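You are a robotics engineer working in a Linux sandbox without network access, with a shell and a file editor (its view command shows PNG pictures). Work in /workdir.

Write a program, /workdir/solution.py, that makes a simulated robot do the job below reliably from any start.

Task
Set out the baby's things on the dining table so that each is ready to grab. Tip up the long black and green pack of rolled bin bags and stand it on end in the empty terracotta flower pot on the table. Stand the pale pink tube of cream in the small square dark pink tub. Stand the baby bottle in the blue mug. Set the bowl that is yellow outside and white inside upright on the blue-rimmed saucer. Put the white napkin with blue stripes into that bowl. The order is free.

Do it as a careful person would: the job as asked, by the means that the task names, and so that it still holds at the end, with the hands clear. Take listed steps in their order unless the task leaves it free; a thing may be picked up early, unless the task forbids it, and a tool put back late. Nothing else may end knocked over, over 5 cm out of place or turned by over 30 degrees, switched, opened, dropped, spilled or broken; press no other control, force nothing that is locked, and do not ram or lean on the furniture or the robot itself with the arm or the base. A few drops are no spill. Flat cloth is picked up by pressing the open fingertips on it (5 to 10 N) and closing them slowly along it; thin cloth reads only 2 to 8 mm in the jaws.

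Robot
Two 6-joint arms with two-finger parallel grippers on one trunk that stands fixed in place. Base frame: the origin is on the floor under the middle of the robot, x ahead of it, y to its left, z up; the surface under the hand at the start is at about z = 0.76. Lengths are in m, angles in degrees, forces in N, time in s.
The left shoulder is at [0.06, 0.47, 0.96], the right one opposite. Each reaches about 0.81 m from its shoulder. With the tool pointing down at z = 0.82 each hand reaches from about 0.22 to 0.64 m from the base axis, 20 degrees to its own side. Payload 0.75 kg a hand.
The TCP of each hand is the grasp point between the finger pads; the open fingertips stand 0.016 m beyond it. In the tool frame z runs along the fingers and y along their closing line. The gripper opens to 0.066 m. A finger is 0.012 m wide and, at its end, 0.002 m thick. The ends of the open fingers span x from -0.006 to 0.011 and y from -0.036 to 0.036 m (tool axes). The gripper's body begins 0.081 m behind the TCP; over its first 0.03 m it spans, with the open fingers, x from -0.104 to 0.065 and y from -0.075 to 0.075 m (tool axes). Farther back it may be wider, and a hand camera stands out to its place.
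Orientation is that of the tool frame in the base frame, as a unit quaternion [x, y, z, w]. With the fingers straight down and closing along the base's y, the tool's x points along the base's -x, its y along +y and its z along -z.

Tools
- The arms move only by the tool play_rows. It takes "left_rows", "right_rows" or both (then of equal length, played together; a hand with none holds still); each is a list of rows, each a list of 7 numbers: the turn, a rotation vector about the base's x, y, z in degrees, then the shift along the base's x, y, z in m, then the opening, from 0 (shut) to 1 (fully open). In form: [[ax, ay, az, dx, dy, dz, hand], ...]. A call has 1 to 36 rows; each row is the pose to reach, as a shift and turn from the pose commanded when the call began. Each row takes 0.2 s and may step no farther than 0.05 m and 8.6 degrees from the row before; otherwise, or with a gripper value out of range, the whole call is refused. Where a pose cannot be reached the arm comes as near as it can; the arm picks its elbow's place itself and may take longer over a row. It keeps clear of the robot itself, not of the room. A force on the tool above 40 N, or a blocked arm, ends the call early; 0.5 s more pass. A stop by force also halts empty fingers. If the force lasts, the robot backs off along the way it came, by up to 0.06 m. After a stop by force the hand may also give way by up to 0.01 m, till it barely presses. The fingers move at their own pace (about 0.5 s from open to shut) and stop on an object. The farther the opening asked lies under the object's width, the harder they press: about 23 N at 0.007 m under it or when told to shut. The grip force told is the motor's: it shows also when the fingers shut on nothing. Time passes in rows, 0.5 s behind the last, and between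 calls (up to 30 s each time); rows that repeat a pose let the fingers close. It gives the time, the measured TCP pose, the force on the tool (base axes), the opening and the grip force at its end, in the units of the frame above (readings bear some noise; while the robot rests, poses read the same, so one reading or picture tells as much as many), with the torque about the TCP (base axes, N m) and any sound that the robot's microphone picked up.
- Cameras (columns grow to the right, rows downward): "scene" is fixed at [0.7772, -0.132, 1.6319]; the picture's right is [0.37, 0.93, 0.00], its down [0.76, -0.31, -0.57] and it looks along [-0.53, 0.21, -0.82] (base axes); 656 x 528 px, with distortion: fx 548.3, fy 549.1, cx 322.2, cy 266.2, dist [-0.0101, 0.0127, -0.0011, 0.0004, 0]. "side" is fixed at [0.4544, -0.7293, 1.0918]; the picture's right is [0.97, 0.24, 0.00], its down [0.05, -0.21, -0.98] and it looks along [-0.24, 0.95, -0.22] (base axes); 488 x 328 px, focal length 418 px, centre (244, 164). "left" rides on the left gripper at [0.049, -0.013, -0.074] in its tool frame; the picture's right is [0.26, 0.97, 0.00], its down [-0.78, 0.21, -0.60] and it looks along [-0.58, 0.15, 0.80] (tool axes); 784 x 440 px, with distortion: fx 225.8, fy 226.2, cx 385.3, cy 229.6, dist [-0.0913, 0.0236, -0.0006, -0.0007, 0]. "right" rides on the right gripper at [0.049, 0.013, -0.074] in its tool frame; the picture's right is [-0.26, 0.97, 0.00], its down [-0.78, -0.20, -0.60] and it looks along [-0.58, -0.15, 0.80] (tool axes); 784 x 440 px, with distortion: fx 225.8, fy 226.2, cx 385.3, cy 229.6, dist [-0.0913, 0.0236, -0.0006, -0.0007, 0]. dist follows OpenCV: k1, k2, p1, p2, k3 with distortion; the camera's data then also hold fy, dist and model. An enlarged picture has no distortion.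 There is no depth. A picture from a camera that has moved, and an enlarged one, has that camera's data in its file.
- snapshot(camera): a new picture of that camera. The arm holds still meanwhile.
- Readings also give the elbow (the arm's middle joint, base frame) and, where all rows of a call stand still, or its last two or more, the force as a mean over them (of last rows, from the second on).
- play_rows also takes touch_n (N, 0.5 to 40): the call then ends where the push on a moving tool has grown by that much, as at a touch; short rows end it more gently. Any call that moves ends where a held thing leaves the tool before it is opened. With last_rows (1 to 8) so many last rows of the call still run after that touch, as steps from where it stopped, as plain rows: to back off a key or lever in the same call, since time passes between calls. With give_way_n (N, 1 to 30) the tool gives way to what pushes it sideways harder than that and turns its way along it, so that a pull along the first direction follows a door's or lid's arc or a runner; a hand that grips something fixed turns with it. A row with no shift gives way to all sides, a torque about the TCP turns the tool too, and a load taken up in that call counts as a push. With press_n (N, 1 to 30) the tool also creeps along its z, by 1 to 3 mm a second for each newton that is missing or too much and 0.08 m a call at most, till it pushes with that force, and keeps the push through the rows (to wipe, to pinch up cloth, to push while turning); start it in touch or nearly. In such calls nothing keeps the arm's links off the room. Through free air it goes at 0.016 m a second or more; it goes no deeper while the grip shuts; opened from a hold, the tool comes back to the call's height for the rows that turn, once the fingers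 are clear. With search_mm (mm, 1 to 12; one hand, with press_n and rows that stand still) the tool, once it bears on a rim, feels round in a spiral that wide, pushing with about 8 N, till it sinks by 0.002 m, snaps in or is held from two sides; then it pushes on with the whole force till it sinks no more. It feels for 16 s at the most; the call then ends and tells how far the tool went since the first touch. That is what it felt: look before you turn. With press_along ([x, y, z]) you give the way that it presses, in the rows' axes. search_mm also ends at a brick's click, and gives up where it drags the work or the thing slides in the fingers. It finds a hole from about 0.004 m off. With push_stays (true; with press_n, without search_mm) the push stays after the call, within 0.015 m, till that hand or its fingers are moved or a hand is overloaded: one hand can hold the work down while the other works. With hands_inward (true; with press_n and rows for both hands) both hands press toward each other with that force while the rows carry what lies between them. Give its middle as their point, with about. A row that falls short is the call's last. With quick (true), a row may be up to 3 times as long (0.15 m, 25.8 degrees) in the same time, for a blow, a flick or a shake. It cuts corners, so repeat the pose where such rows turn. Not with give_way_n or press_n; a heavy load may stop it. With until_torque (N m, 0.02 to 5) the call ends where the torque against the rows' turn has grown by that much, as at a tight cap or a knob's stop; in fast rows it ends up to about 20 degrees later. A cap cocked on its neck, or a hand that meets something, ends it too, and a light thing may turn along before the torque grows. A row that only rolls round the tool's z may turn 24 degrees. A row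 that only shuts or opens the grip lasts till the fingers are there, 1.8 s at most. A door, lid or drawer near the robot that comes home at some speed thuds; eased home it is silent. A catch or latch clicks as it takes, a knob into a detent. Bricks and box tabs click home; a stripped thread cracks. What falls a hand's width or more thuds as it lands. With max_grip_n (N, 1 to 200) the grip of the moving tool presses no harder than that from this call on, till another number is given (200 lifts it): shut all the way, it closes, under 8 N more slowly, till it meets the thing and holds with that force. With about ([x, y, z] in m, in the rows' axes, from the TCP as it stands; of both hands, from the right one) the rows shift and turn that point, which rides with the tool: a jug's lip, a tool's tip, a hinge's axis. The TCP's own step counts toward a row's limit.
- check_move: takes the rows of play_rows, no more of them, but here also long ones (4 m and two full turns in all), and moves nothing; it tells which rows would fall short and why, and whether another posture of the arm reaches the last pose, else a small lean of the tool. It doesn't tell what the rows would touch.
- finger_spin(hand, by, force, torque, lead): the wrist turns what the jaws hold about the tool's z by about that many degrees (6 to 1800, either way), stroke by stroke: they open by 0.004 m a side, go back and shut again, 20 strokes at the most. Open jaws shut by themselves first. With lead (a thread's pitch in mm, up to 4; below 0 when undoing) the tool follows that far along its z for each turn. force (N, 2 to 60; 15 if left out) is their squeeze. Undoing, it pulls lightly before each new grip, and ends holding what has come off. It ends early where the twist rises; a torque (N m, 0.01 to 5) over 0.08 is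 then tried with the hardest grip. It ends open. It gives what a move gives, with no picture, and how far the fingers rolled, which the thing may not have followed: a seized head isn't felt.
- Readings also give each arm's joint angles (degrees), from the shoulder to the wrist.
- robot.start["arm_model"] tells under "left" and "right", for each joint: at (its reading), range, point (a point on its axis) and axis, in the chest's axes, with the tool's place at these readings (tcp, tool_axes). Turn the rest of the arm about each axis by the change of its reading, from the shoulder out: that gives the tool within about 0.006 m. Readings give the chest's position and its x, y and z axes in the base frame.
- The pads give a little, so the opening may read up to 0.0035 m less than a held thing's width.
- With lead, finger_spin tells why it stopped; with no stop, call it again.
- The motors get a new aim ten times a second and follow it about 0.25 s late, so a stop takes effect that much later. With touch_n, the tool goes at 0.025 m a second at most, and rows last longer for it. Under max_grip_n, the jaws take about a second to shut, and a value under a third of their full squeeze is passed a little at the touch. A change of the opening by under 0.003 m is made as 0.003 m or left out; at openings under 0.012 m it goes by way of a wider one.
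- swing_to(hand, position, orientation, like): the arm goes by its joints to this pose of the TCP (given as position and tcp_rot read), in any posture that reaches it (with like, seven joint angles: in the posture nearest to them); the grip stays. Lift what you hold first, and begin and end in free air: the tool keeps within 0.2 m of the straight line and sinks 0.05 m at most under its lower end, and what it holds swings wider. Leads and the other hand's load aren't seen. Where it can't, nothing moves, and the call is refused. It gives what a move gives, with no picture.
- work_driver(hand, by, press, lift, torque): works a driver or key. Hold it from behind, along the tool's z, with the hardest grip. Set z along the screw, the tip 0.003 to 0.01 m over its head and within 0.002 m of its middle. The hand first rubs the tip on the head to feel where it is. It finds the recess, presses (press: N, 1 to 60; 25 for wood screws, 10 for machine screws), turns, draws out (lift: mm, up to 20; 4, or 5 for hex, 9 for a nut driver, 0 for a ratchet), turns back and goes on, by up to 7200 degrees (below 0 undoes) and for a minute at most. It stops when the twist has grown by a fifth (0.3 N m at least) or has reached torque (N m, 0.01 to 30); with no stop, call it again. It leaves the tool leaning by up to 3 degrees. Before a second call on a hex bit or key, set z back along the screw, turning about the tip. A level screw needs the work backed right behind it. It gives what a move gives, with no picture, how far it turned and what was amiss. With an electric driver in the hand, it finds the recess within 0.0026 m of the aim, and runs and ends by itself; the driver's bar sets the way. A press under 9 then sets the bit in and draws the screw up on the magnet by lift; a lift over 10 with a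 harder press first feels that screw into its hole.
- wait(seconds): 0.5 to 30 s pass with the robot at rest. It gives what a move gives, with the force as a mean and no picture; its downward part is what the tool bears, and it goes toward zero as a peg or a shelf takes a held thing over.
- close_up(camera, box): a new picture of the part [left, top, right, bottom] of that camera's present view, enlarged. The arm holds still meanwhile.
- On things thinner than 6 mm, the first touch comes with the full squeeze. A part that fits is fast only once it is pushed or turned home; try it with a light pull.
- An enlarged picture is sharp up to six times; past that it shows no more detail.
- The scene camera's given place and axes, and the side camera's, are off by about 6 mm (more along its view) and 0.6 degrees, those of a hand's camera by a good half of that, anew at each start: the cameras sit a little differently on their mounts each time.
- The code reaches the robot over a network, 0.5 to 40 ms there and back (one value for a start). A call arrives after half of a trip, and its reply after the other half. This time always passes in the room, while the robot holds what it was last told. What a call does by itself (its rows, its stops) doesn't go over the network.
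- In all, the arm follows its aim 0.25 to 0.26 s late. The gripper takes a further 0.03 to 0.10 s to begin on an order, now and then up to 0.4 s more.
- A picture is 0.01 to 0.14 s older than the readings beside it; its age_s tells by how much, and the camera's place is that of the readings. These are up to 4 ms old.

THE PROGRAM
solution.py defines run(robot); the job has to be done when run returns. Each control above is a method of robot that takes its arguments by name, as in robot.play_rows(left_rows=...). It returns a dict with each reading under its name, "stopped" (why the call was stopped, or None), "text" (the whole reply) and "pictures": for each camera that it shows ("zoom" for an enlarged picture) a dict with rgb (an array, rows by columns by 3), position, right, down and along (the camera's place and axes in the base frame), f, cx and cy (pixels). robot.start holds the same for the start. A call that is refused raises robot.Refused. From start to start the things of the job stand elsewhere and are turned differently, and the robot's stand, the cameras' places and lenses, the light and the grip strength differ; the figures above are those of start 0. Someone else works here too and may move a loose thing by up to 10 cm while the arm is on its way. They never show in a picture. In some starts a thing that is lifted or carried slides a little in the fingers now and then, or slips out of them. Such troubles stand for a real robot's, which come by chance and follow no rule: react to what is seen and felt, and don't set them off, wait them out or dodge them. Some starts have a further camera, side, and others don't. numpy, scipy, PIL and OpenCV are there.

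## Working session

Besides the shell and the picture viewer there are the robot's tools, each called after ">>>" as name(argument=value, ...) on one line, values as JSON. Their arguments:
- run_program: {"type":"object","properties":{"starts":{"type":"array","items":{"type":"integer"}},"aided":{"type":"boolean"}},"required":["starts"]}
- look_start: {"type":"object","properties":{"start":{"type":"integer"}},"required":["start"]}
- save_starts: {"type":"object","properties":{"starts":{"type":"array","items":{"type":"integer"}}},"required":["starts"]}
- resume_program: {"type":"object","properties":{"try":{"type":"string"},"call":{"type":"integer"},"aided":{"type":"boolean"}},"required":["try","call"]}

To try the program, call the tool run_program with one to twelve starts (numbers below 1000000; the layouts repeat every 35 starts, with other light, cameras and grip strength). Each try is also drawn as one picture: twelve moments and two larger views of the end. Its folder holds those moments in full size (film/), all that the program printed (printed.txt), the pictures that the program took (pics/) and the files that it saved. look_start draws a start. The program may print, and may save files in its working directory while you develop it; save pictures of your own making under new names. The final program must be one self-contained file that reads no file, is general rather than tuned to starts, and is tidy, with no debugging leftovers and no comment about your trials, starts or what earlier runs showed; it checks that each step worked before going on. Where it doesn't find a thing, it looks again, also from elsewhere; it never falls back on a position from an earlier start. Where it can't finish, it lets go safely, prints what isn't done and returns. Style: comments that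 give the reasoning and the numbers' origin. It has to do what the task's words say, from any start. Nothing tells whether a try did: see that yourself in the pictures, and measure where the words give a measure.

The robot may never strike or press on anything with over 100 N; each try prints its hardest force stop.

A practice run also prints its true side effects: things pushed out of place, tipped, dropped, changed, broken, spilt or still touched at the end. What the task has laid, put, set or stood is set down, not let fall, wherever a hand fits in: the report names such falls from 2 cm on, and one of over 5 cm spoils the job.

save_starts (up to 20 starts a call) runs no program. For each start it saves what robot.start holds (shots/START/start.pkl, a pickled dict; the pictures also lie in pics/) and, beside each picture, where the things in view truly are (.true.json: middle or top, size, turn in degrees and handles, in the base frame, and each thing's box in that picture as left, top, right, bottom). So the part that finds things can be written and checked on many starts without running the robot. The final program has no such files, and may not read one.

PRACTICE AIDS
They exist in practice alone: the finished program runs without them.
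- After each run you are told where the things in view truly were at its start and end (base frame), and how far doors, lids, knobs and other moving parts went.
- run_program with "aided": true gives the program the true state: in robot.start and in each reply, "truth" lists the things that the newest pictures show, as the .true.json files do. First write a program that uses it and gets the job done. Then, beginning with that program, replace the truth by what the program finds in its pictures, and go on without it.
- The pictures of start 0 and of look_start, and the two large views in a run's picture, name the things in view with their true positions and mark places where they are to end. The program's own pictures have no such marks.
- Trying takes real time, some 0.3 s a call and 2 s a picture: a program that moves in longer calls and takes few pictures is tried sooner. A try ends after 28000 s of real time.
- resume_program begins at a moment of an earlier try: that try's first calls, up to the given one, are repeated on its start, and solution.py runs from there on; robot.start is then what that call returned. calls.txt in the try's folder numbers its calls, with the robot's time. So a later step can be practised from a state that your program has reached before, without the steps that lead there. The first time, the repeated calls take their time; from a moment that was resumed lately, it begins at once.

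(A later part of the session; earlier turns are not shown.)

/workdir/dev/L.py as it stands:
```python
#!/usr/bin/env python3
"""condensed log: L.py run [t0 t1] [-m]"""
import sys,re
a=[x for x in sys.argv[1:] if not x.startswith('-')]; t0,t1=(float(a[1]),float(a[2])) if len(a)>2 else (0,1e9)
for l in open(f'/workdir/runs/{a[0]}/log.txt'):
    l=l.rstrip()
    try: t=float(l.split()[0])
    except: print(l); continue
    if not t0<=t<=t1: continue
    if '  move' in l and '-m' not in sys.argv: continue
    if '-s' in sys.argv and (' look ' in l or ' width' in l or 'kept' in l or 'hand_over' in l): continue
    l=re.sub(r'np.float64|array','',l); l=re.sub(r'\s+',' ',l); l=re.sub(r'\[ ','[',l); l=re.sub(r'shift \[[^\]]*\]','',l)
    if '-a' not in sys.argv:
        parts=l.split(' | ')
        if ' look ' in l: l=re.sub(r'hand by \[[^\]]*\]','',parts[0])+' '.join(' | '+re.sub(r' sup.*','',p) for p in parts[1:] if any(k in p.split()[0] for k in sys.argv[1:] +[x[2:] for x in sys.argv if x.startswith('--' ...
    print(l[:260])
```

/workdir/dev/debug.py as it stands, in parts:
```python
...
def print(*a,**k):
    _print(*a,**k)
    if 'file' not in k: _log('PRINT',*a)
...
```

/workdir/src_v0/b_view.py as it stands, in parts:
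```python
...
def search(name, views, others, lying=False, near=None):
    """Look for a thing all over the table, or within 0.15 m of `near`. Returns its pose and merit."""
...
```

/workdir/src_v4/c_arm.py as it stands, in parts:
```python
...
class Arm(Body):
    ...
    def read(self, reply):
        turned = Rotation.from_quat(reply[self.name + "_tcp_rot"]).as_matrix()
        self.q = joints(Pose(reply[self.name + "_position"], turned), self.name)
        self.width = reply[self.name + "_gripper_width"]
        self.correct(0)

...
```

>>> run_program(starts=[60,64,67,69,70,72,74,75,76,77], aided=true)

```text
start 60: the program ran to its end; ended at 278 s after 229 calls; force stops 0; side effects: none; picture: runs/030_start60/film.png
truly, at the start (base frame, m): roll of bin bags middle [0.279, 0.11, 0.786], turned -90.0 degrees; hand cream tube middle [0.283, -0.091, 0.815], turned 32.0 degrees; pink caddy top [0.395, 0.008, 0.764], turned 111.0 degrees; baby bottle middle [0.332, -0.192, 0.842], turned 161.0 degrees; breakfast bowl middle [0.561, 0.023, 0.793], turned 175.0 degrees; saucer middle [0.314, 0.334, 0.769], turned -168.0 degrees; napkin middle [0.481, 0.371, 0.762], its own corners [[0.397, 0.42, 0.76], [0.397, 0.42, 0.761], [0.396, 0.419, 0.761], [0.397, 0.42, 0.761]], 28% lying open; sponge caddy middle [0.395, 0.008, 0.792], turned 111.0 degrees; tea mug middle [0.512, -0.125, 0.805], turned -68.0 degrees; flower pot middle [0.52, 0.178, 0.814], turned -172.0 degrees; tissue middle [0.425, 0.495, 0.837], its own corners [[0.336, 0.538, 0.828], [0.346, 0.431, 0.837], [0.514, 0.453, 0.828], [0.504, 0.558, 0.836]], 84% lying open; tissue box middle [0.425, 0.495, 0.794], turned -90.0 degrees
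truly, at the end (base frame, m): roll of bin bags middle [0.279, 0.11, 0.786], turned -90.0 degrees; flower pot top [0.52, 0.178, 0.767], turned -172.0 degrees; hand cream tube middle [0.39, 0.013, 0.819], turned 99.0 degrees; pink caddy top [0.395, 0.008, 0.764], turned 111.0 degrees; baby bottle middle [0.507, -0.111, 0.854], turned 0.0 degrees; tea mug top [0.507, -0.112, 0.765], turned -67.0 degrees; breakfast bowl middle [0.561, 0.023, 0.793], turned 175.0 degrees; saucer middle [0.314, 0.334, 0.769], turned -168.0 degrees; napkin middle [0.481, 0.371, 0.762], its own corners [[0.397, 0.42, 0.76], [0.397, 0.42, 0.761], [0.396, 0.419, 0.761], [0.397, 0.42, 0.761]], 28% lying open; charm magnet middle [0.27, 0.644, 1.023], turned 0.0 degrees; charm magnet middle [0.325, 0.644, 1.042], turned 0.0 degrees; tissue middle [0.425, 0.495, 0.837], its own corners [[0.336, 0.538, 0.828], [0.346, 0.431, 0.837], [0.514, 0.453, 0.828], [0.504, 0.558, 0.836]], 84% lying open; charm magnet middle [0.39, 0.644, 1.023], turned 0.0 degrees; tea towel middle [0.288, 0.706, 1.124], its own corners [[0.189, 0.643, 1.121], [0.196, 0.643, 1.123], [0.194, 0.645, 1.123], [0.193, 0.656, 1.126]], 27% lying open; tissue box middle [0.425, 0.495, 0.794], turned -90.0 degrees; charm magnet middle [0.47, 0.644, 1.017], turned 0.0 degrees
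Trouble: practice drop from 118 mm
Trouble: practice drop from 134 mm
Trying again: the bottle would not line up with the mug
All five things are set out.

start 64: the program ran to its end; ended at 388 s after 246 calls; force stops 0; side effects: baby bottle on the floor; baby bottle was dropped, not set down; hand cream was dropped, not set down; picture: runs/030_start64/film.png
truly, at the start (base frame, m): roll of bin bags middle [0.229, 0.16, 0.786], turned -90.0 degrees; flower pot top [0.351, 0.183, 0.767], turned 80.0 degrees; hand cream tube middle [0.25, -0.028, 0.815], turned 22.0 degrees; pink caddy top [0.347, 0.013, 0.764], turned 116.0 degrees; baby bottle middle [0.262, -0.146, 0.842], turned -87.0 degrees; tea mug top [0.517, -0.09, 0.765], turned -3.0 degrees; breakfast bowl middle [0.555, 0.112, 0.793], turned 84.0 degrees; saucer middle [0.27, 0.35, 0.769], turned -90.0 degrees; napkin middle [0.431, 0.421, 0.762], its own corners [[0.347, 0.47, 0.76], [0.347, 0.47, 0.761], [0.346, 0.469, 0.761], [0.347, 0.47, 0.761]], 28% lying open; flower pot middle [0.351, 0.183, 0.814], turned 80.0 degrees; sponge caddy middle [0.347, 0.013, 0.792], turned 116.0 degrees; tea mug middle [0.531, -0.091, 0.805], turned -3.0 degrees; tissue middle [0.375, 0.545, 0.837], its own corners [[0.286, 0.588, 0.828], [0.296, 0.481, 0.837], [0.464, 0.503, 0.828], [0.454, 0.608, 0.836]], 84% lying open; tissue box middle [0.375, 0.545, 0.794], turned -90.0 degrees; pompom toy middle [0.584, 0.441, 0.79]; charm magnet middle [0.34, 0.694, 1.023], turned 0.0 degrees
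truly, at the end (base frame, m): roll of bin bags middle [0.229, 0.16, 0.786], turned -90.0 degrees; flower pot top [0.351, 0.183, 0.767], turned 80.0 degrees; hand cream tube middle [0.349, 0.012, 0.819], turned -154.0 degrees; pink caddy top [0.347, 0.013, 0.764], turned 116.0 degrees; baby bottle middle [0.364, -0.591, 0.034], turned -1.0 degrees; tea mug top [0.517, -0.09, 0.765], turned -3.0 degrees; breakfast bowl middle [0.555, 0.112, 0.793], turned 84.0 degrees; saucer middle [0.27, 0.35, 0.769], turned -90.0 degrees; napkin middle [0.431, 0.421, 0.762], its own corners [[0.347, 0.47, 0.76], [0.347, 0.47, 0.761], [0.346, 0.469, 0.761], [0.347, 0.47, 0.761]], 28% lying open; flower pot middle [0.351, 0.183, 0.814], turned 80.0 degrees; tissue middle [0.375, 0.545, 0.837], its own corners [[0.286, 0.588, 0.828], [0.296, 0.481, 0.837], [0.464, 0.503, 0.828], [0.454, 0.608, 0.836]], 84% lying open; charm magnet middle [0.22, 0.694, 1.023], turned 0.0 degrees; charm magnet middle [0.275, 0.694, 1.042], turned 0.0 degrees; tissue box middle [0.375, 0.545, 0.794], turned -90.0 degrees; charm magnet middle [0.34, 0.694, 1.023], turned 0.0 degrees; tea towel middle [0.238, 0.756, 1.124], its own corners [[0.139, 0.693, 1.121], [0.146, 0.693, 1.123], [0.144, 0.695, 1.123], [0.143, 0.706, 1.126]], 27% lying open
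Trouble: practice drop from 122 mm
Trouble: practice drop from 138 mm
Trouble: the bottle is not found
Trouble: the bottle is not found
Trouble: the bottle is not found
Trouble: the bottle is not found
Not done: bottle

start 67: the program ran to its end; ended at 483 s after 276 calls; force stops 0; side effects: baby bottle on the floor; picture: runs/030_start67/film.png
truly, at the start (base frame, m): roll of bin bags middle [0.221, 0.173, 0.786], turned -87.0 degrees; flower pot top [0.473, 0.262, 0.767], turned -30.0 degrees; hand cream tube middle [0.337, -0.064, 0.815], turned -151.0 degrees; pink caddy top [0.371, 0.075, 0.764], turned -123.0 degrees; baby bottle middle [0.249, -0.154, 0.842], turned 36.0 degrees; tea mug top [0.507, -0.078, 0.765], turned -49.0 degrees; breakfast bowl middle [0.51, 0.096, 0.793], turned -93.0 degrees; saucer middle [0.27, 0.35, 0.769], turned -90.0 degrees; napkin middle [0.431, 0.421, 0.762], its own corners [[0.347, 0.47, 0.76], [0.347, 0.47, 0.761], [0.346, 0.469, 0.761], [0.347, 0.47, 0.761]], 28% lying open; sponge caddy middle [0.371, 0.075, 0.792], turned -123.0 degrees; tea mug middle [0.516, -0.089, 0.805], turned -49.0 degrees; flower pot middle [0.473, 0.262, 0.814], turned -30.0 degrees; tissue middle [0.375, 0.545, 0.837], its own corners [[0.286, 0.588, 0.828], [0.296, 0.481, 0.837], [0.464, 0.503, 0.828], [0.454, 0.608, 0.836]], 84% lying open; tissue box middle [0.375, 0.545, 0.794], turned -90.0 degrees; pompom toy middle [0.584, 0.441, 0.79]; charm magnet middle [0.34, 0.694, 1.023], turned 0.0 degrees
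truly, at the end (base frame, m): roll of bin bags middle [0.221, 0.173, 0.786], turned -87.0 degrees; flower pot top [0.473, 0.262, 0.767], turned -30.0 degrees; hand cream tube middle [0.38, 0.046, 0.819], turned 79.0 degrees; pink caddy top [0.383, 0.045, 0.764], turned -131.0 degrees; tea mug top [0.507, -0.078, 0.765], turned -49.0 degrees; breakfast bowl middle [0.51, 0.096, 0.793], turned -93.0 degrees; saucer middle [0.27, 0.35, 0.769], turned -90.0 degrees; napkin middle [0.431, 0.421, 0.762], its own corners [[0.347, 0.47, 0.76], [0.347, 0.47, 0.761], [0.346, 0.469, 0.761], [0.347, 0.47, 0.761]], 28% lying open; charm magnet middle [0.22, 0.694, 1.023], turned 0.0 degrees; tissue middle [0.375, 0.545, 0.837], its own corners [[0.286, 0.588, 0.828], [0.296, 0.481, 0.837], [0.464, 0.503, 0.828], [0.454, 0.608, 0.836]], 84% lying open; charm magnet middle [0.275, 0.694, 1.042], turned 0.0 degrees; flower pot middle [0.473, 0.262, 0.814], turned -30.0 degrees; tissue box middle [0.375, 0.545, 0.794], turned -90.0 degrees; charm magnet middle [0.34, 0.694, 1.023], turned 0.0 degrees; tea towel middle [0.238, 0.756, 1.124], its own corners [[0.139, 0.693, 1.121], [0.146, 0.693, 1.123], [0.144, 0.695, 1.123], [0.143, 0.706, 1.126]], 27% lying open; charm magnet middle [0.42, 0.694, 1.017], turned 0.0 degrees
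Trouble: practice drop from 120 mm
Trouble: practice drop from 137 mm
Trouble: the bottle is not found
Trouble: the bottle is not found
Trouble: the bottle is not found
Trouble: the bottle is not found
Not done: bottle

start 69: the program ran to its end; ended at 583 s after 320 calls; force stops 0; side effects: hand cream on the floor; baby bottle on the floor; baby bottle was dropped, not set down; picture: runs/030_start69/film.png
truly, at the start (base frame, m): roll of bin bags middle [0.279, 0.11, 0.786], turned -90.0 degrees; flower pot top [0.397, 0.129, 0.767], turned -24.0 degrees; hand cream tube middle [0.282, -0.029, 0.815], turned -5.0 degrees; pink caddy top [0.359, -0.048, 0.764], turned -5.0 degrees; baby bottle middle [0.289, -0.177, 0.842], turned 167.0 degrees; tea mug top [0.506, -0.113, 0.765], turned -82.0 degrees; breakfast bowl middle [0.571, 0.109, 0.793], turned -168.0 degrees; saucer middle [0.316, 0.298, 0.769], turned 174.0 degrees; napkin middle [0.481, 0.371, 0.762], its own corners [[0.397, 0.42, 0.76], [0.397, 0.42, 0.761], [0.396, 0.419, 0.761], [0.397, 0.42, 0.761]], 28% lying open; sponge caddy middle [0.359, -0.048, 0.792], turned -5.0 degrees; tea mug middle [0.508, -0.127, 0.805], turned -82.0 degrees; flower pot middle [0.397, 0.129, 0.814], turned -24.0 degrees; tissue middle [0.425, 0.495, 0.837], its own corners [[0.336, 0.538, 0.828], [0.346, 0.431, 0.837], [0.514, 0.453, 0.828], [0.504, 0.558, 0.836]], 84% lying open; tissue box middle [0.425, 0.495, 0.794], turned -90.0 degrees; charm magnet middle [0.39, 0.644, 1.023], turned 0.0 degrees; charm magnet middle [0.325, 0.644, 1.042], turned 0.0 degrees
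truly, at the end (base frame, m): roll of bin bags middle [0.279, 0.11, 0.786], turned -90.0 degrees; flower pot top [0.397, 0.129, 0.767], turned -24.0 degrees; hand cream tube middle [0.37, 0.228, 0.019], turned -39.0 degrees; tea mug top [0.506, -0.113, 0.765], turned -82.0 degrees; breakfast bowl middle [0.571, 0.109, 0.793], turned -168.0 degrees; saucer middle [0.316, 0.298, 0.769], turned 174.0 degrees; napkin middle [0.481, 0.371, 0.762], its own corners [[0.397, 0.42, 0.76], [0.397, 0.42, 0.761], [0.396, 0.419, 0.761], [0.397, 0.42, 0.761]], 28% lying open; charm magnet middle [0.27, 0.644, 1.023], turned 0.0 degrees; charm magnet middle [0.325, 0.644, 1.042], turned 0.0 degrees; tissue middle [0.425, 0.495, 0.837], its own corners [[0.336, 0.538, 0.828], [0.346, 0.431, 0.837], [0.514, 0.453, 0.828], [0.504, 0.558, 0.836]], 84% lying open; charm magnet middle [0.39, 0.644, 1.023], turned 0.0 degrees; flower pot middle [0.397, 0.129, 0.814], turned -24.0 degrees; tea towel middle [0.288, 0.706, 1.124], its own corners [[0.189, 0.643, 1.121], [0.196, 0.643, 1.123], [0.194, 0.645, 1.123], [0.193, 0.656, 1.126]], 27% lying open; tissue box middle [0.425, 0.495, 0.794], turned -90.0 degrees; charm magnet middle [0.47, 0.644, 1.017], turned 0.0 degrees; sponge caddy middle [0.374, -0.047, 0.792], turned -14.0 degrees
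Trouble: practice drop from 123 mm
Trouble: practice drop from 137 mm
Trouble: the tube is not found
Trouble: the bottle is not found
Trouble: the tube is not found
Trouble: the bottle is not found
Trouble: the tube is not found
Trouble: the bottle is not found
Trouble: the tube is not found
Trouble: the bottle is not found
Not done: tube, bottle

start 70: the program ran to its end; ended at 378 s after 249 calls; force stops 0; side effects: baby bottle on the floor; picture: runs/030_start70/film.png
truly, at the start (base frame, m): roll of bin bags middle [0.229, 0.16, 0.786], turned -90.0 degrees; flower pot top [0.37, 0.16, 0.767], turned -90.0 degrees; hand cream tube middle [0.323, -0.073, 0.815], turned -96.0 degrees; pink caddy top [0.323, 0.027, 0.764], turned 118.0 degrees; baby bottle middle [0.28, -0.149, 0.842], turned 12.0 degrees; tea mug top [0.41, -0.138, 0.765], turned 89.0 degrees; breakfast bowl middle [0.536, 0.071, 0.793], turned -9.0 degrees; saucer middle [0.27, 0.35, 0.769], turned -90.0 degrees; napkin middle [0.431, 0.421, 0.762], its own corners [[0.347, 0.47, 0.76], [0.347, 0.47, 0.761], [0.346, 0.469, 0.761], [0.347, 0.47, 0.761]], 28% lying open; tea mug middle [0.41, -0.124, 0.805], turned 89.0 degrees; sponge caddy middle [0.323, 0.027, 0.792], turned 118.0 degrees; flower pot middle [0.37, 0.16, 0.814], turned -90.0 degrees; tissue middle [0.375, 0.545, 0.837], its own corners [[0.286, 0.588, 0.828], [0.296, 0.481, 0.837], [0.465, 0.503, 0.828], [0.455, 0.608, 0.836]], 84% lying open; pompom toy middle [0.584, 0.441, 0.79]; tissue box middle [0.375, 0.545, 0.794], turned -90.0 degrees
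truly, at the end (base frame, m): roll of bin bags middle [0.229, 0.16, 0.786], turned -90.0 degrees; flower pot top [0.37, 0.16, 0.767], turned -90.0 degrees; hand cream tube middle [0.323, 0.027, 0.819], turned -102.0 degrees; pink caddy top [0.323, 0.027, 0.764], turned 118.0 degrees; baby bottle middle [0.278, -0.829, 0.027], turned -1.0 degrees; tea mug top [0.41, -0.138, 0.765], turned 89.0 degrees; breakfast bowl middle [0.536, 0.071, 0.793], turned -9.0 degrees; saucer middle [0.27, 0.35, 0.769], turned -90.0 degrees; napkin middle [0.431, 0.421, 0.762], its own corners [[0.347, 0.47, 0.76], [0.347, 0.47, 0.761], [0.346, 0.469, 0.761], [0.347, 0.47, 0.761]], 28% lying open; flower pot middle [0.37, 0.16, 0.814], turned -90.0 degrees; charm magnet middle [0.22, 0.694, 1.023], turned 0.0 degrees; tissue middle [0.375, 0.545, 0.837], its own corners [[0.286, 0.588, 0.828], [0.296, 0.481, 0.837], [0.465, 0.503, 0.828], [0.455, 0.608, 0.836]], 84% lying open; charm magnet middle [0.275, 0.694, 1.042], turned 0.0 degrees; tea mug middle [0.41, -0.124, 0.805], turned 89.0 degrees; tissue box middle [0.375, 0.545, 0.794], turned -90.0 degrees; charm magnet middle [0.34, 0.694, 1.023], turned 0.0 degrees
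Trouble: practice drop from 117 mm
Trouble: practice drop from 137 mm
Trouble: the right arm fell short
Trouble: the bottle is not found
Trouble: the bottle is not found
Trouble: the bottle is not found
Trouble: the bottle is not found
Not done: bottle

start 72: the program ran to its end; ended at 368 s after 224 calls; force stops 0; side effects: baby bottle on the floor; picture: runs/030_start72/film.png
truly, at the start (base frame, m): roll of bin bags middle [0.229, 0.16, 0.786], turned -90.0 degrees; flower pot top [0.371, 0.17, 0.767], turned 72.0 degrees; hand cream tube middle [0.282, -0.05, 0.815], turned 119.0 degrees; pink caddy top [0.34, 0.04, 0.764], turned 96.0 degrees; baby bottle middle [0.24, -0.163, 0.842], turned -86.0 degrees; tea mug top [0.472, -0.078, 0.765], turned -133.0 degrees; breakfast bowl middle [0.551, 0.143, 0.793], turned -58.0 degrees; saucer middle [0.27, 0.35, 0.769], turned -90.0 degrees; napkin middle [0.431, 0.421, 0.762], its own corners [[0.347, 0.47, 0.76], [0.347, 0.47, 0.761], [0.346, 0.469, 0.761], [0.347, 0.47, 0.761]], 28% lying open; sponge caddy middle [0.34, 0.04, 0.792], turned 96.0 degrees; tea mug middle [0.462, -0.089, 0.805], turned -133.0 degrees; flower pot middle [0.371, 0.17, 0.814], turned 72.0 degrees; tissue middle [0.375, 0.545, 0.837], its own corners [[0.286, 0.588, 0.828], [0.296, 0.481, 0.837], [0.465, 0.503, 0.828], [0.455, 0.608, 0.836]], 84% lying open; tissue box middle [0.375, 0.545, 0.794], turned -90.0 degrees; pompom toy middle [0.584, 0.441, 0.79]; charm magnet middle [0.34, 0.694, 1.023], turned 0.0 degrees
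truly, at the end (base frame, m): roll of bin bags middle [0.229, 0.16, 0.786], turned -90.0 degrees; hand cream tube middle [0.339, 0.041, 0.819], turned 95.0 degrees; tea mug top [0.472, -0.078, 0.765], turned -133.0 degrees; breakfast bowl middle [0.551, 0.143, 0.793], turned -58.0 degrees; saucer middle [0.27, 0.35, 0.769], turned -90.0 degrees; napkin middle [0.431, 0.421, 0.762], its own corners [[0.347, 0.47, 0.76], [0.347, 0.47, 0.761], [0.346, 0.469, 0.761], [0.347, 0.47, 0.761]], 28% lying open; flower pot middle [0.371, 0.17, 0.814], turned 72.0 degrees; charm magnet middle [0.22, 0.694, 1.023], turned 0.0 degrees; tissue middle [0.375, 0.545, 0.837], its own corners [[0.286, 0.588, 0.828], [0.296, 0.481, 0.837], [0.465, 0.503, 0.828], [0.455, 0.608, 0.836]], 84% lying open; charm magnet middle [0.275, 0.694, 1.042], turned 0.0 degrees; tissue box middle [0.375, 0.545, 0.794], turned -90.0 degrees; charm magnet middle [0.34, 0.694, 1.023], turned 0.0 degrees; sponge caddy middle [0.34, 0.04, 0.792], turned 96.0 degrees; tea towel middle [0.238, 0.756, 1.124], its own corners [[0.139, 0.693, 1.121], [0.146, 0.693, 1.123], [0.144, 0.695, 1.123], [0.143, 0.706, 1.126]], 27% lying open; charm magnet middle [0.42, 0.694, 1.017], turned 0.0 degrees
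Trouble: practice drop from 118 mm
Trouble: practice drop from 137 mm
Trouble: there is no room to take the bottle
Trouble: the bottle is not found
Trouble: the bottle is not found
Trouble: the bottle is not found
Not done: bottle

start 74: the program ran to its end; ended at 340 s after 244 calls; force stops 0; side effects: none; picture: runs/030_start74/film.png
truly, at the start (base frame, m): roll of bin bags middle [0.235, 0.157, 0.786], turned 83.0 degrees; flower pot top [0.359, 0.153, 0.767], turned -4.0 degrees; hand cream tube middle [0.244, -0.031, 0.815], turned 154.0 degrees; pink caddy top [0.351, 0.026, 0.764], turned 78.0 degrees; baby bottle middle [0.232, -0.119, 0.842], turned -29.0 degrees; tea mug top [0.374, -0.118, 0.765], turned 79.0 degrees; breakfast bowl middle [0.527, 0.147, 0.793], turned -22.0 degrees; saucer middle [0.263, 0.365, 0.769], turned -80.0 degrees; napkin middle [0.431, 0.421, 0.762], its own corners [[0.347, 0.47, 0.76], [0.347, 0.47, 0.761], [0.346, 0.469, 0.761], [0.347, 0.47, 0.761]], 28% lying open; sponge caddy middle [0.351, 0.026, 0.792], turned 78.0 degrees; tea mug middle [0.377, -0.104, 0.805], turned 79.0 degrees; flower pot middle [0.359, 0.153, 0.814], turned -4.0 degrees; charm magnet middle [0.275, 0.694, 1.042], turned 0.0 degrees; tissue middle [0.375, 0.545, 0.837], its own corners [[0.286, 0.588, 0.828], [0.296, 0.481, 0.837], [0.464, 0.503, 0.828], [0.454, 0.608, 0.836]], 84% lying open; charm magnet middle [0.34, 0.694, 1.023], turned 0.0 degrees; charm magnet middle [0.42, 0.694, 1.017], turned 0.0 degrees
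truly, at the end (base frame, m): roll of bin bags middle [0.235, 0.157, 0.786], turned 83.0 degrees; hand cream tube middle [0.353, 0.023, 0.819], turned 90.0 degrees; pink caddy top [0.353, 0.025, 0.764], turned 81.0 degrees; baby bottle middle [0.375, -0.117, 0.854], turned -5.0 degrees; tea mug top [0.374, -0.118, 0.765], turned 80.0 degrees; breakfast bowl middle [0.527, 0.147, 0.793], turned -22.0 degrees; saucer middle [0.263, 0.365, 0.769], turned -80.0 degrees; napkin middle [0.431, 0.421, 0.762], its own corners [[0.347, 0.47, 0.76], [0.347, 0.47, 0.761], [0.346, 0.469, 0.761], [0.347, 0.47, 0.761]], 28% lying open; flower pot middle [0.359, 0.153, 0.814], turned -4.0 degrees; charm magnet middle [0.22, 0.694, 1.023], turned 0.0 degrees; tissue middle [0.375, 0.545, 0.837], its own corners [[0.286, 0.588, 0.828], [0.296, 0.481, 0.837], [0.464, 0.503, 0.828], [0.454, 0.608, 0.836]], 84% lying open; charm magnet middle [0.275, 0.694, 1.042], turned 0.0 degrees; tea mug middle [0.377, -0.104, 0.805], turned 80.0 degrees; tissue box middle [0.375, 0.545, 0.794], turned -90.0 degrees; charm magnet middle [0.34, 0.694, 1.023], turned 0.0 degrees; tea towel middle [0.238, 0.756, 1.124], its own corners [[0.139, 0.693, 1.121], [0.146, 0.693, 1.123], [0.144, 0.695, 1.123], [0.143, 0.706, 1.126]], 27% lying open
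Trouble: practice drop from 121 mm
Trouble: practice drop from 136 mm
All five things are set out.

start 75: the program ran to its end; ended at 220 s after 125 calls; force stops 0; side effects: baby bottle is still touched; picture: runs/030_start75/film.png
truly, at the start (base frame, m): roll of bin bags middle [0.229, 0.11, 0.786], turned -90.0 degrees; flower pot top [0.34, 0.109, 0.767], turned -176.0 degrees; hand cream tube middle [0.239, -0.038, 0.815], turned 117.0 degrees; pink caddy top [0.338, -0.013, 0.764], turned -92.0 degrees; baby bottle middle [0.299, -0.157, 0.842], turned -176.0 degrees; tea mug top [0.402, -0.168, 0.765], turned -100.0 degrees; breakfast bowl middle [0.512, 0.034, 0.793], turned 2.0 degrees; saucer middle [0.27, 0.3, 0.769], turned -90.0 degrees; napkin middle [0.431, 0.371, 0.762], its own corners [[0.347, 0.42, 0.76], [0.347, 0.42, 0.761], [0.346, 0.419, 0.761], [0.347, 0.42, 0.761]], 28% lying open; tea mug middle [0.399, -0.182, 0.805], turned -100.0 degrees; sponge caddy middle [0.338, -0.013, 0.792], turned -92.0 degrees; flower pot middle [0.34, 0.109, 0.814], turned -176.0 degrees; tissue middle [0.375, 0.495, 0.837], its own corners [[0.286, 0.538, 0.828], [0.296, 0.431, 0.837], [0.464, 0.453, 0.828], [0.455, 0.558, 0.836]], 84% lying open; pompom toy middle [0.584, 0.391, 0.79]; tissue box middle [0.375, 0.495, 0.794], turned -90.0 degrees; charm magnet middle [0.42, 0.644, 1.017], turned 0.0 degrees
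truly, at the end (base frame, m): roll of bin bags middle [0.228, 0.11, 0.786], turned -88.0 degrees; flower pot top [0.34, 0.109, 0.767], turned -176.0 degrees; hand cream tube middle [0.275, -0.078, 0.782], turned -64.0 degrees; baby bottle middle [0.222, -0.152, 0.827], turned -176.0 degrees; tea mug top [0.402, -0.168, 0.765], turned -100.0 degrees; breakfast bowl middle [0.512, 0.034, 0.793], turned 2.0 degrees; saucer middle [0.27, 0.3, 0.769], turned -90.0 degrees; napkin middle [0.431, 0.371, 0.762], its own corners [[0.347, 0.42, 0.76], [0.347, 0.42, 0.761], [0.346, 0.419, 0.761], [0.347, 0.42, 0.761]], 28% lying open; charm magnet middle [0.22, 0.644, 1.023], turned 0.0 degrees; charm magnet middle [0.275, 0.644, 1.042], turned 0.0 degrees; tissue middle [0.375, 0.495, 0.837], its own corners [[0.286, 0.538, 0.828], [0.296, 0.431, 0.837], [0.464, 0.453, 0.828], [0.455, 0.558, 0.836]], 84% lying open; charm magnet middle [0.34, 0.644, 1.023], turned 0.0 degrees; flower pot middle [0.34, 0.109, 0.814], turned -176.0 degrees; tissue box middle [0.375, 0.495, 0.794], turned -90.0 degrees; tea towel middle [0.238, 0.706, 1.124], its own corners [[0.139, 0.643, 1.121], [0.146, 0.643, 1.123], [0.144, 0.645, 1.123], [0.143, 0.656, 1.126]], 27% lying open; tea mug middle [0.399, -0.182, 0.805], turned -100.0 degrees
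Trouble: practice drop from 113 mm
Trouble: practice drop from 137 mm
Trouble: the right arm fell short
Trouble: there is no room to take the tube
Trouble: there is no room to take the bottle
Trouble: there is no room to take the tube
Trouble: there is no room to take the bottle
Trouble: there is no room to take the tube
Trouble: there is no room to take the bottle
Trouble: there is no room to take the tube
Trouble: there is no room to take the bottle
Not done: tube, bottle

start 76: the program ran to its end; ended at 397 s after 250 calls; force stops 0; side effects: baby bottle is still touched; picture: runs/030_start76/film.png
truly, at the start (base frame, m): roll of bin bags middle [0.279, 0.11, 0.786], turned -90.0 degrees; flower pot top [0.416, 0.131, 0.767], turned -87.0 degrees; hand cream tube middle [0.305, -0.034, 0.815], turned 120.0 degrees; pink caddy top [0.477, -0.037, 0.764], turned -170.0 degrees; baby bottle middle [0.287, -0.196, 0.842], turned -52.0 degrees; tea mug top [0.444, -0.201, 0.765], turned 162.0 degrees; breakfast bowl middle [0.596, 0.107, 0.793], turned 83.0 degrees; saucer middle [0.32, 0.3, 0.769], turned -90.0 degrees; napkin middle [0.481, 0.371, 0.762], its own corners [[0.397, 0.42, 0.76], [0.397, 0.42, 0.761], [0.396, 0.419, 0.761], [0.397, 0.42, 0.761]], 28% lying open; tea mug middle [0.43, -0.197, 0.805], turned 162.0 degrees; sponge caddy middle [0.477, -0.037, 0.792], turned -170.0 degrees; flower pot middle [0.416, 0.131, 0.814], turned -87.0 degrees; tissue middle [0.425, 0.495, 0.837], its own corners [[0.336, 0.538, 0.828], [0.346, 0.431, 0.837], [0.514, 0.453, 0.828], [0.504, 0.558, 0.836]], 84% lying open
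truly, at the end (base frame, m): roll of bin bags middle [0.279, 0.11, 0.786], turned -90.0 degrees; flower pot top [0.416, 0.131, 0.767], turned -87.0 degrees; hand cream tube middle [0.479, -0.034, 0.819], turned 51.0 degrees; pink caddy top [0.477, -0.037, 0.764], turned -170.0 degrees; baby bottle middle [0.205, -0.184, 0.83], turned -59.0 degrees; tea mug top [0.444, -0.201, 0.765], turned 162.0 degrees; breakfast bowl middle [0.596, 0.107, 0.793], turned 83.0 degrees; saucer middle [0.32, 0.3, 0.769], turned -90.0 degrees; napkin middle [0.481, 0.371, 0.762], its own corners [[0.397, 0.42, 0.76], [0.397, 0.42, 0.761], [0.396, 0.419, 0.761], [0.397, 0.42, 0.761]], 28% lying open; charm magnet middle [0.27, 0.644, 1.023], turned 0.0 degrees; charm magnet middle [0.325, 0.644, 1.042], turned 0.0 degrees; tissue middle [0.425, 0.495, 0.837], its own corners [[0.336, 0.538, 0.828], [0.346, 0.431, 0.837], [0.514, 0.453, 0.828], [0.504, 0.558, 0.836]], 84% lying open; charm magnet middle [0.39, 0.644, 1.023], turned 0.0 degrees; tea mug middle [0.43, -0.197, 0.805], turned 162.0 degrees; flower pot middle [0.416, 0.131, 0.814], turned -87.0 degrees; tea towel middle [0.288, 0.706, 1.124], its own corners [[0.189, 0.643, 1.121], [0.196, 0.643, 1.123], [0.194, 0.645, 1.123], [0.193, 0.656, 1.126]], 27% lying open
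Trouble: practice drop from 122 mm
Trouble: practice drop from 139 mm
Trouble: the bottle is not found
Trouble: the bottle is not found
Trouble: the bottle is not found
Trouble: the bottle is not found
Not done: bottle

start 77: the program ran to its end; ended at 396 s after 259 calls; force stops 0; side effects: baby bottle on the floor; picture: runs/030_start77/film.png
truly, at the start (base frame, m): roll of bin bags middle [0.229, 0.11, 0.786], turned -90.0 degrees; flower pot top [0.436, 0.173, 0.767], turned 0.0 degrees; hand cream tube middle [0.272, -0.126, 0.815], turned -127.0 degrees; pink caddy top [0.333, -0.014, 0.764], turned -108.0 degrees; baby bottle middle [0.248, -0.2, 0.842], turned 5.0 degrees; tea mug top [0.435, -0.154, 0.765], turned 22.0 degrees; breakfast bowl middle [0.464, -0.006, 0.793], turned -179.0 degrees; saucer middle [0.27, 0.3, 0.769], turned -90.0 degrees; napkin middle [0.431, 0.371, 0.762], its own corners [[0.347, 0.42, 0.76], [0.347, 0.42, 0.761], [0.346, 0.419, 0.761], [0.347, 0.42, 0.761]], 28% lying open; tea mug middle [0.448, -0.149, 0.805], turned 22.0 degrees; sponge caddy middle [0.333, -0.014, 0.792], turned -108.0 degrees; flower pot middle [0.436, 0.173, 0.814], turned 0.0 degrees; tissue middle [0.375, 0.495, 0.837], its own corners [[0.286, 0.538, 0.828], [0.296, 0.431, 0.837], [0.464, 0.453, 0.828], [0.454, 0.558, 0.836]], 84% lying open
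truly, at the end (base frame, m): roll of bin bags middle [0.229, 0.11, 0.786], turned -90.0 degrees; flower pot top [0.436, 0.173, 0.767], turned 0.0 degrees; hand cream tube middle [0.347, -0.027, 0.812], turned -107.0 degrees; pink caddy top [0.341, -0.017, 0.764], turned -107.0 degrees; tea mug top [0.435, -0.154, 0.765], turned 23.0 degrees; breakfast bowl middle [0.464, -0.006, 0.793], turned -179.0 degrees; saucer middle [0.27, 0.3, 0.769], turned -90.0 degrees; napkin middle [0.431, 0.371, 0.762], its own corners [[0.347, 0.42, 0.76], [0.347, 0.42, 0.761], [0.346, 0.419, 0.761], [0.347, 0.42, 0.761]], 28% lying open; charm magnet middle [0.22, 0.644, 1.023], turned 0.0 degrees; charm magnet middle [0.275, 0.644, 1.042], turned 0.0 degrees; tissue middle [0.375, 0.495, 0.837], its own corners [[0.286, 0.538, 0.828], [0.296, 0.431, 0.837], [0.464, 0.453, 0.828], [0.454, 0.558, 0.836]], 84% lying open; charm magnet middle [0.34, 0.644, 1.023], turned 0.0 degrees; tissue box middle [0.375, 0.495, 0.794], turned -90.0 degrees; tea towel middle [0.238, 0.706, 1.124], its own corners [[0.139, 0.643, 1.121], [0.146, 0.643, 1.123], [0.144, 0.645, 1.123], [0.143, 0.656, 1.126]], 27% lying open; flower pot middle [0.436, 0.173, 0.814], turned 0.0 degrees; charm magnet middle [0.42, 0.644, 1.017], turned 0.0 degrees
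Trouble: practice drop from 95 mm
Trouble: practice drop from 133 mm
Trouble: the fingers did not close on the bottle
Trouble: the bottle is not found
Trouble: the bottle is not found
Trouble: the bottle is not found
Not done: bottle
```

```bash
cd /workdir; python3 - <<'E'
import glob,re
for f in sorted(glob.glob('runs/0[12]*/log.txt')):
    L=open(f).read().split('\n'); plan=None; gt=None
    for i,l in enumerate(L):
        if ' PLAN ' in l: plan=l.split('PLAN')[1].split()[0]
        if 'hand_over' in l: plan='napkin'
        if 'width 0 ->' in l: gt=float(l.split()[0])
        if 'PRINT' in l and ('left the tool' in l or 'not in the fingers' in l):
            r=[x for x in L[max(0,i-3):i] if 'REPLY' in x]; pos=re.search(r'position: (\[.*?\])',r[0])[1] if r else ''
            nx=[x for x in L[i:i+25] if 'seek '+str(plan) in x]
            print(f[5:16],plan,'%.1fs after grip'%(float(l.split()[0])-gt),pos,nx[0][10:90] if nx else '')
E
for s in 70 72 75 77; do echo == $s; python3 dev/L.py 030_start$s -s | grep -v "seek.*not found" | cut -c1-190 | tail -n +4 | head -22; done
```

```text
015_start39 bowl 5.5s after grip [0.542, 0.2059, 0.93]  seek bowl found [532.4 203.2 792.7]
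017_start41 bowl 5.5s after grip [0.5759, 0.1653, 0.9269]  seek bowl found [582.  158.1 792.7]
017_start50 tube 5.9s after grip [0.258, 0.026, 0.9463] seek tube found [272.6  15.7 815. ]
017_start50 bowl 5.5s after grip [0.5067, 0.0937, 0.9018]  seek bowl found [543.6  55.2 792.8]
017_start51 napkin 73.1s after grip  
017_start53 pack 3.6s after grip [0.2537, 0.0365, 0.8701]  seek pack found [255.5  66.8 786. ]
017_start53 pack 4.1s after grip [0.2655, 0.0144, 0.9505]  seek pack found [272.6 103.6 785.5]
021_start68 tube 2.1s after grip [0.1665, 0.3316, 1.0633] seek tube found [365.4 -23.8 815. ]
025_start43 napkin 69.1s after grip [0.4311, 0.4115, 0.825] 
025_start91 napkin 52.4s after grip [0.434, 0.4185, 0.7784] 
025_start94 bowl 35.8s after grip [0.43, 0.1842, 1.0402] 
025_start94 bowl 11.6s after grip [0.4545, 0.3325, 0.8953]  seek bowl found [448.1 325.6 792.8]
025_start96 napkin 72.2s after grip  
025_start99 bowl 6.4s after grip [0.5346, 0.1728, 0.9659]  seek bowl found [515.8 207.6 792.7]
029_start57 pack 2.3s after grip [0.2855, 0.1657, 0.8296] seek pack found [275.9 111.5 785.4]
== 70
 18.1 #12 PLAN tube left cost 6.7 (([-4.6, -49.8, -86.6]), ([0., 0., 92.]), ([-50. , 0. , -86.6]), (0.056))
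 50.2 #35 PRINT Trouble: practice drop from 117 mm
 63.8 #43 seek tube found [327.4 -64.4 815. ]
 63.8 #46 PLAN bottle right cost 3.2 (([6.5, 11.3, -99.1]), ([0., 0., 124.]), ([6.5, 11.3, -99.1]), (0.066))
 88.4 #67 PRINT Trouble: practice drop from 137 mm
 94.0 #70 REPLY [('right hand out of reach, approached as far as the arm can', 'row 5 (row 5: joint 5 at its end (1 is at the shoulder); short by 0.005 m and 0.0 degrees)')] t: 94.0 | left_p
 94.0 #70 PRINT Trouble: the right arm fell short
 94.0 #70 route cost 687.7
137.9 #98 PLAN tube right cost 6.1 (([0.3, 25.9, -96.6]), ([0., 0., 92.]), ([25.9, 0. , -96.6]), (0.056))
230.4 #157 PRINT Trouble: the bottle is not found
277.1 #185 PRINT Trouble: the bottle is not found
322.2 #213 PRINT Trouble: the bottle is not found
367.5 #241 PRINT Trouble: the bottle is not found
375.7 #249 PRINT Not done: bottle
375.7 #249 END real 871 s {'play_rows': (102, 515), 'snapshotleft': (22, 15), 'snapshotright': (29, 21), 'snapshotscene': (48, 54), 'snapshotside': (48, 19)}
== 72
 19.3 #12 PLAN tube left cost 5.6 (([14.6, -21.3, -96.6]), ([0., 0., 92.]), ([-25.9, 0. , -96.6]), (0.056))
 49.5 #33 PRINT Trouble: practice drop from 118 mm
 60.1 #40 seek tube found [311.3 -47.5 815. ]
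 60.1 #43 PLAN bottle right cost 4.2 (([12.9, 22.4, -96.6]), ([0., 0., 124.]), ([12.9, 22.4, -96.6]), (0.066))
 86.6 #64 PRINT Trouble: practice drop from 137 mm
139.0 #94 PLAN tube right cost 6.3 (([-27.5, 41.8, -86.6]), ([0., 0., 92.]), ([50. , -0. , -86.6]), (0.056))
174.3 #117 seek bottle found [263.3 89.2 787. ]
188.8 #129 PLAN bottle right cost 399.5 (([12.6, 25.9, -95.8]), ([0., 0., 124.]), ([-68.3, 18.3, -70.7]), (0.066))
188.8 #129 PRINT Trouble: there is no room to take the bottle
250.0 #160 PRINT Trouble: the bottle is not found
302.9 #188 PRINT Trouble: the bottle is not found
353.7 #216 PRINT Trouble: the bottle is not found
362.5 #224 PRINT Not done: bottle
362.5 #224 END real 882 s {'play_rows': (89, 480), 'snapshotleft': (20, 17), 'snapshotright': (27, 21), 'snapshotscene': (44, 65), 'snapshotside': (44, 20)}
== 75
 17.4 #11 PLAN tube right cost 4.3 (([-0., -0., -100.]), ([0., 0., 92.]), ([0., 0., -100.]), (0.056))
 40.1 #30 seek pack 0.25 2.6s ->0.38 by [7.9 1.1 -0.3] tilt 89
 50.9 #33 PRINT Trouble: practice drop from 113 mm
 63.1 #41 seek tube found [261.7 -94.3 772.5]
 63.1 #44 PLAN bottle right cost 3.1 (([0., -0., -100.]), ([0., 0., 124.]), ([0., 0., -100.]), (0.066))
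 93.8 #66 PRINT Trouble: practice drop from 137 mm
 99.3 #69 REPLY [('right hand out of reach, approached as far as the arm can', 'row 4 (row 4: joint 5 at its end (1 is at the shoulder); short by 0.004 m and 0.0 degrees)')] t: 99.3 | left_p
 99.3 #69 PRINT Trouble: the right arm fell short
 99.3 #69 route cost 486.4
104.4 #77 seek bottle found [303. -75.4 787. ]
104.4 #77 PLAN tube right cost 153.0 (([-2.1, 73. , -68.3]), ([12.1, 3.2, 104.5]), ([-68.3, -18.3, -70.7]), (0.066))
104.4 #77 PRINT Trouble: there is no room to take the tube
104.4 #80 seek bottle 0.29 2.4s ->0.37 by [-11.8 -2.2 -0. ] tilt 90
104.4 #83 PLAN bottle right cost 158.2 (([-8.7, -0.6, -99.6]), ([0., 0., 124.]), ([-70.4, 6.2, -70.7]), (0.066))
104.4 #83 PRINT Trouble: there is no room to take the bottle
104.4 #89 PLAN tube right cost 157.6 (([1.8, 73. , -68.3]), ([12.1, 3.2, 104.5]), ([-68.3, -18.3, -70.7]), (0.066))
104.4 #89 PRINT Trouble: there is no room to take the tube
104.4 #95 PLAN bottle right cost 146.4 (([-0.8, 13. , -99.1]), ([0., 0., 124.]), ([-70.7, 0. , -70.7]), (0.066))
104.4 #95 PRINT Trouble: there is no room to take the bottle
104.4 #101 PLAN tube right cost 160.1 (([4.3, 72.9, -68.3]), ([12.1, 3.2, 104.5]), ([-68.3, -18.3, -70.7]), (0.066))
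104.4 #101 PRINT Trouble: there is no room to take the tube
104.4 #107 PLAN bottle right cost 157.4 (([-8.7, -0.5, -99.6]), ([0., 0., 124.]), ([-70.4, 6.2, -70.7]), (0.066))
== 77
 17.1 #11 PLAN tube right cost 5.7 (([-31.3, -39. , -86.6]), ([0., 0., 92.]), ([-50. , 0. , -86.6]), (0.056))
 45.9 #33 PRINT Trouble: practice drop from 95 mm
 56.2 #40 seek tube found [339.1 -126.3 772.5]
 56.2 #43 PLAN bottle right cost 3.3 (([6.5, 11.3, -99.1]), ([0., 0., 124.]), ([6.5, 11.3, -99.1]), (0.066))
 84.2 #64 PRINT Trouble: practice drop from 133 mm
 94.2 #71 seek bottle found [283.9 -207.8 842. ]
 94.2 #74 PLAN tube right cost 285.6 (([-56.7, 23.2, -79. ]), ([12.5, 1.1, 101.6]), ([-79. , -6.9, -60.9]), (0.066))
125.8 #98 PLAN tube right cost 6.0 (([-40.5, 58. , -70.7]), ([12.5, 0. , 104.5]), ([-70.7, 0. , -70.7]), (0.066))
161.8 #118 seek tube 0.28 0.1s ->0.39 by [-16.2 4.5 -12.7] tilt 75
161.8 #118 route cost 333.4
214.6 #150 seek tube 0.15 1.7s ->0.44 by [4.8 -10. 4.5] tilt 17
214.6 #150 PLAN bottle right cost 3.4 (([11.3, 6.5, -99.1]), ([0., 0., 124.]), ([11.3, 6.5, -99.1]), (0.066))
243.8 #165 PRINT Trouble: the fingers did not close on the bottle
292.4 #195 PRINT Trouble: the bottle is not found
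338.6 #223 PRINT Trouble: the bottle is not found
385.6 #251 PRINT Trouble: the bottle is not found
394.0 #259 seek bottle found [385.4 36.3 787. ]
394.0 #259 PRINT Not done: bottle
394.0 #259 END real 935 s {'play_rows': (106, 567), 'snapshotleft': (14, 12), 'snapshotright': (39, 31), 'snapshotscene': (50, 58), 'snapshotside': (50, 23)}
```

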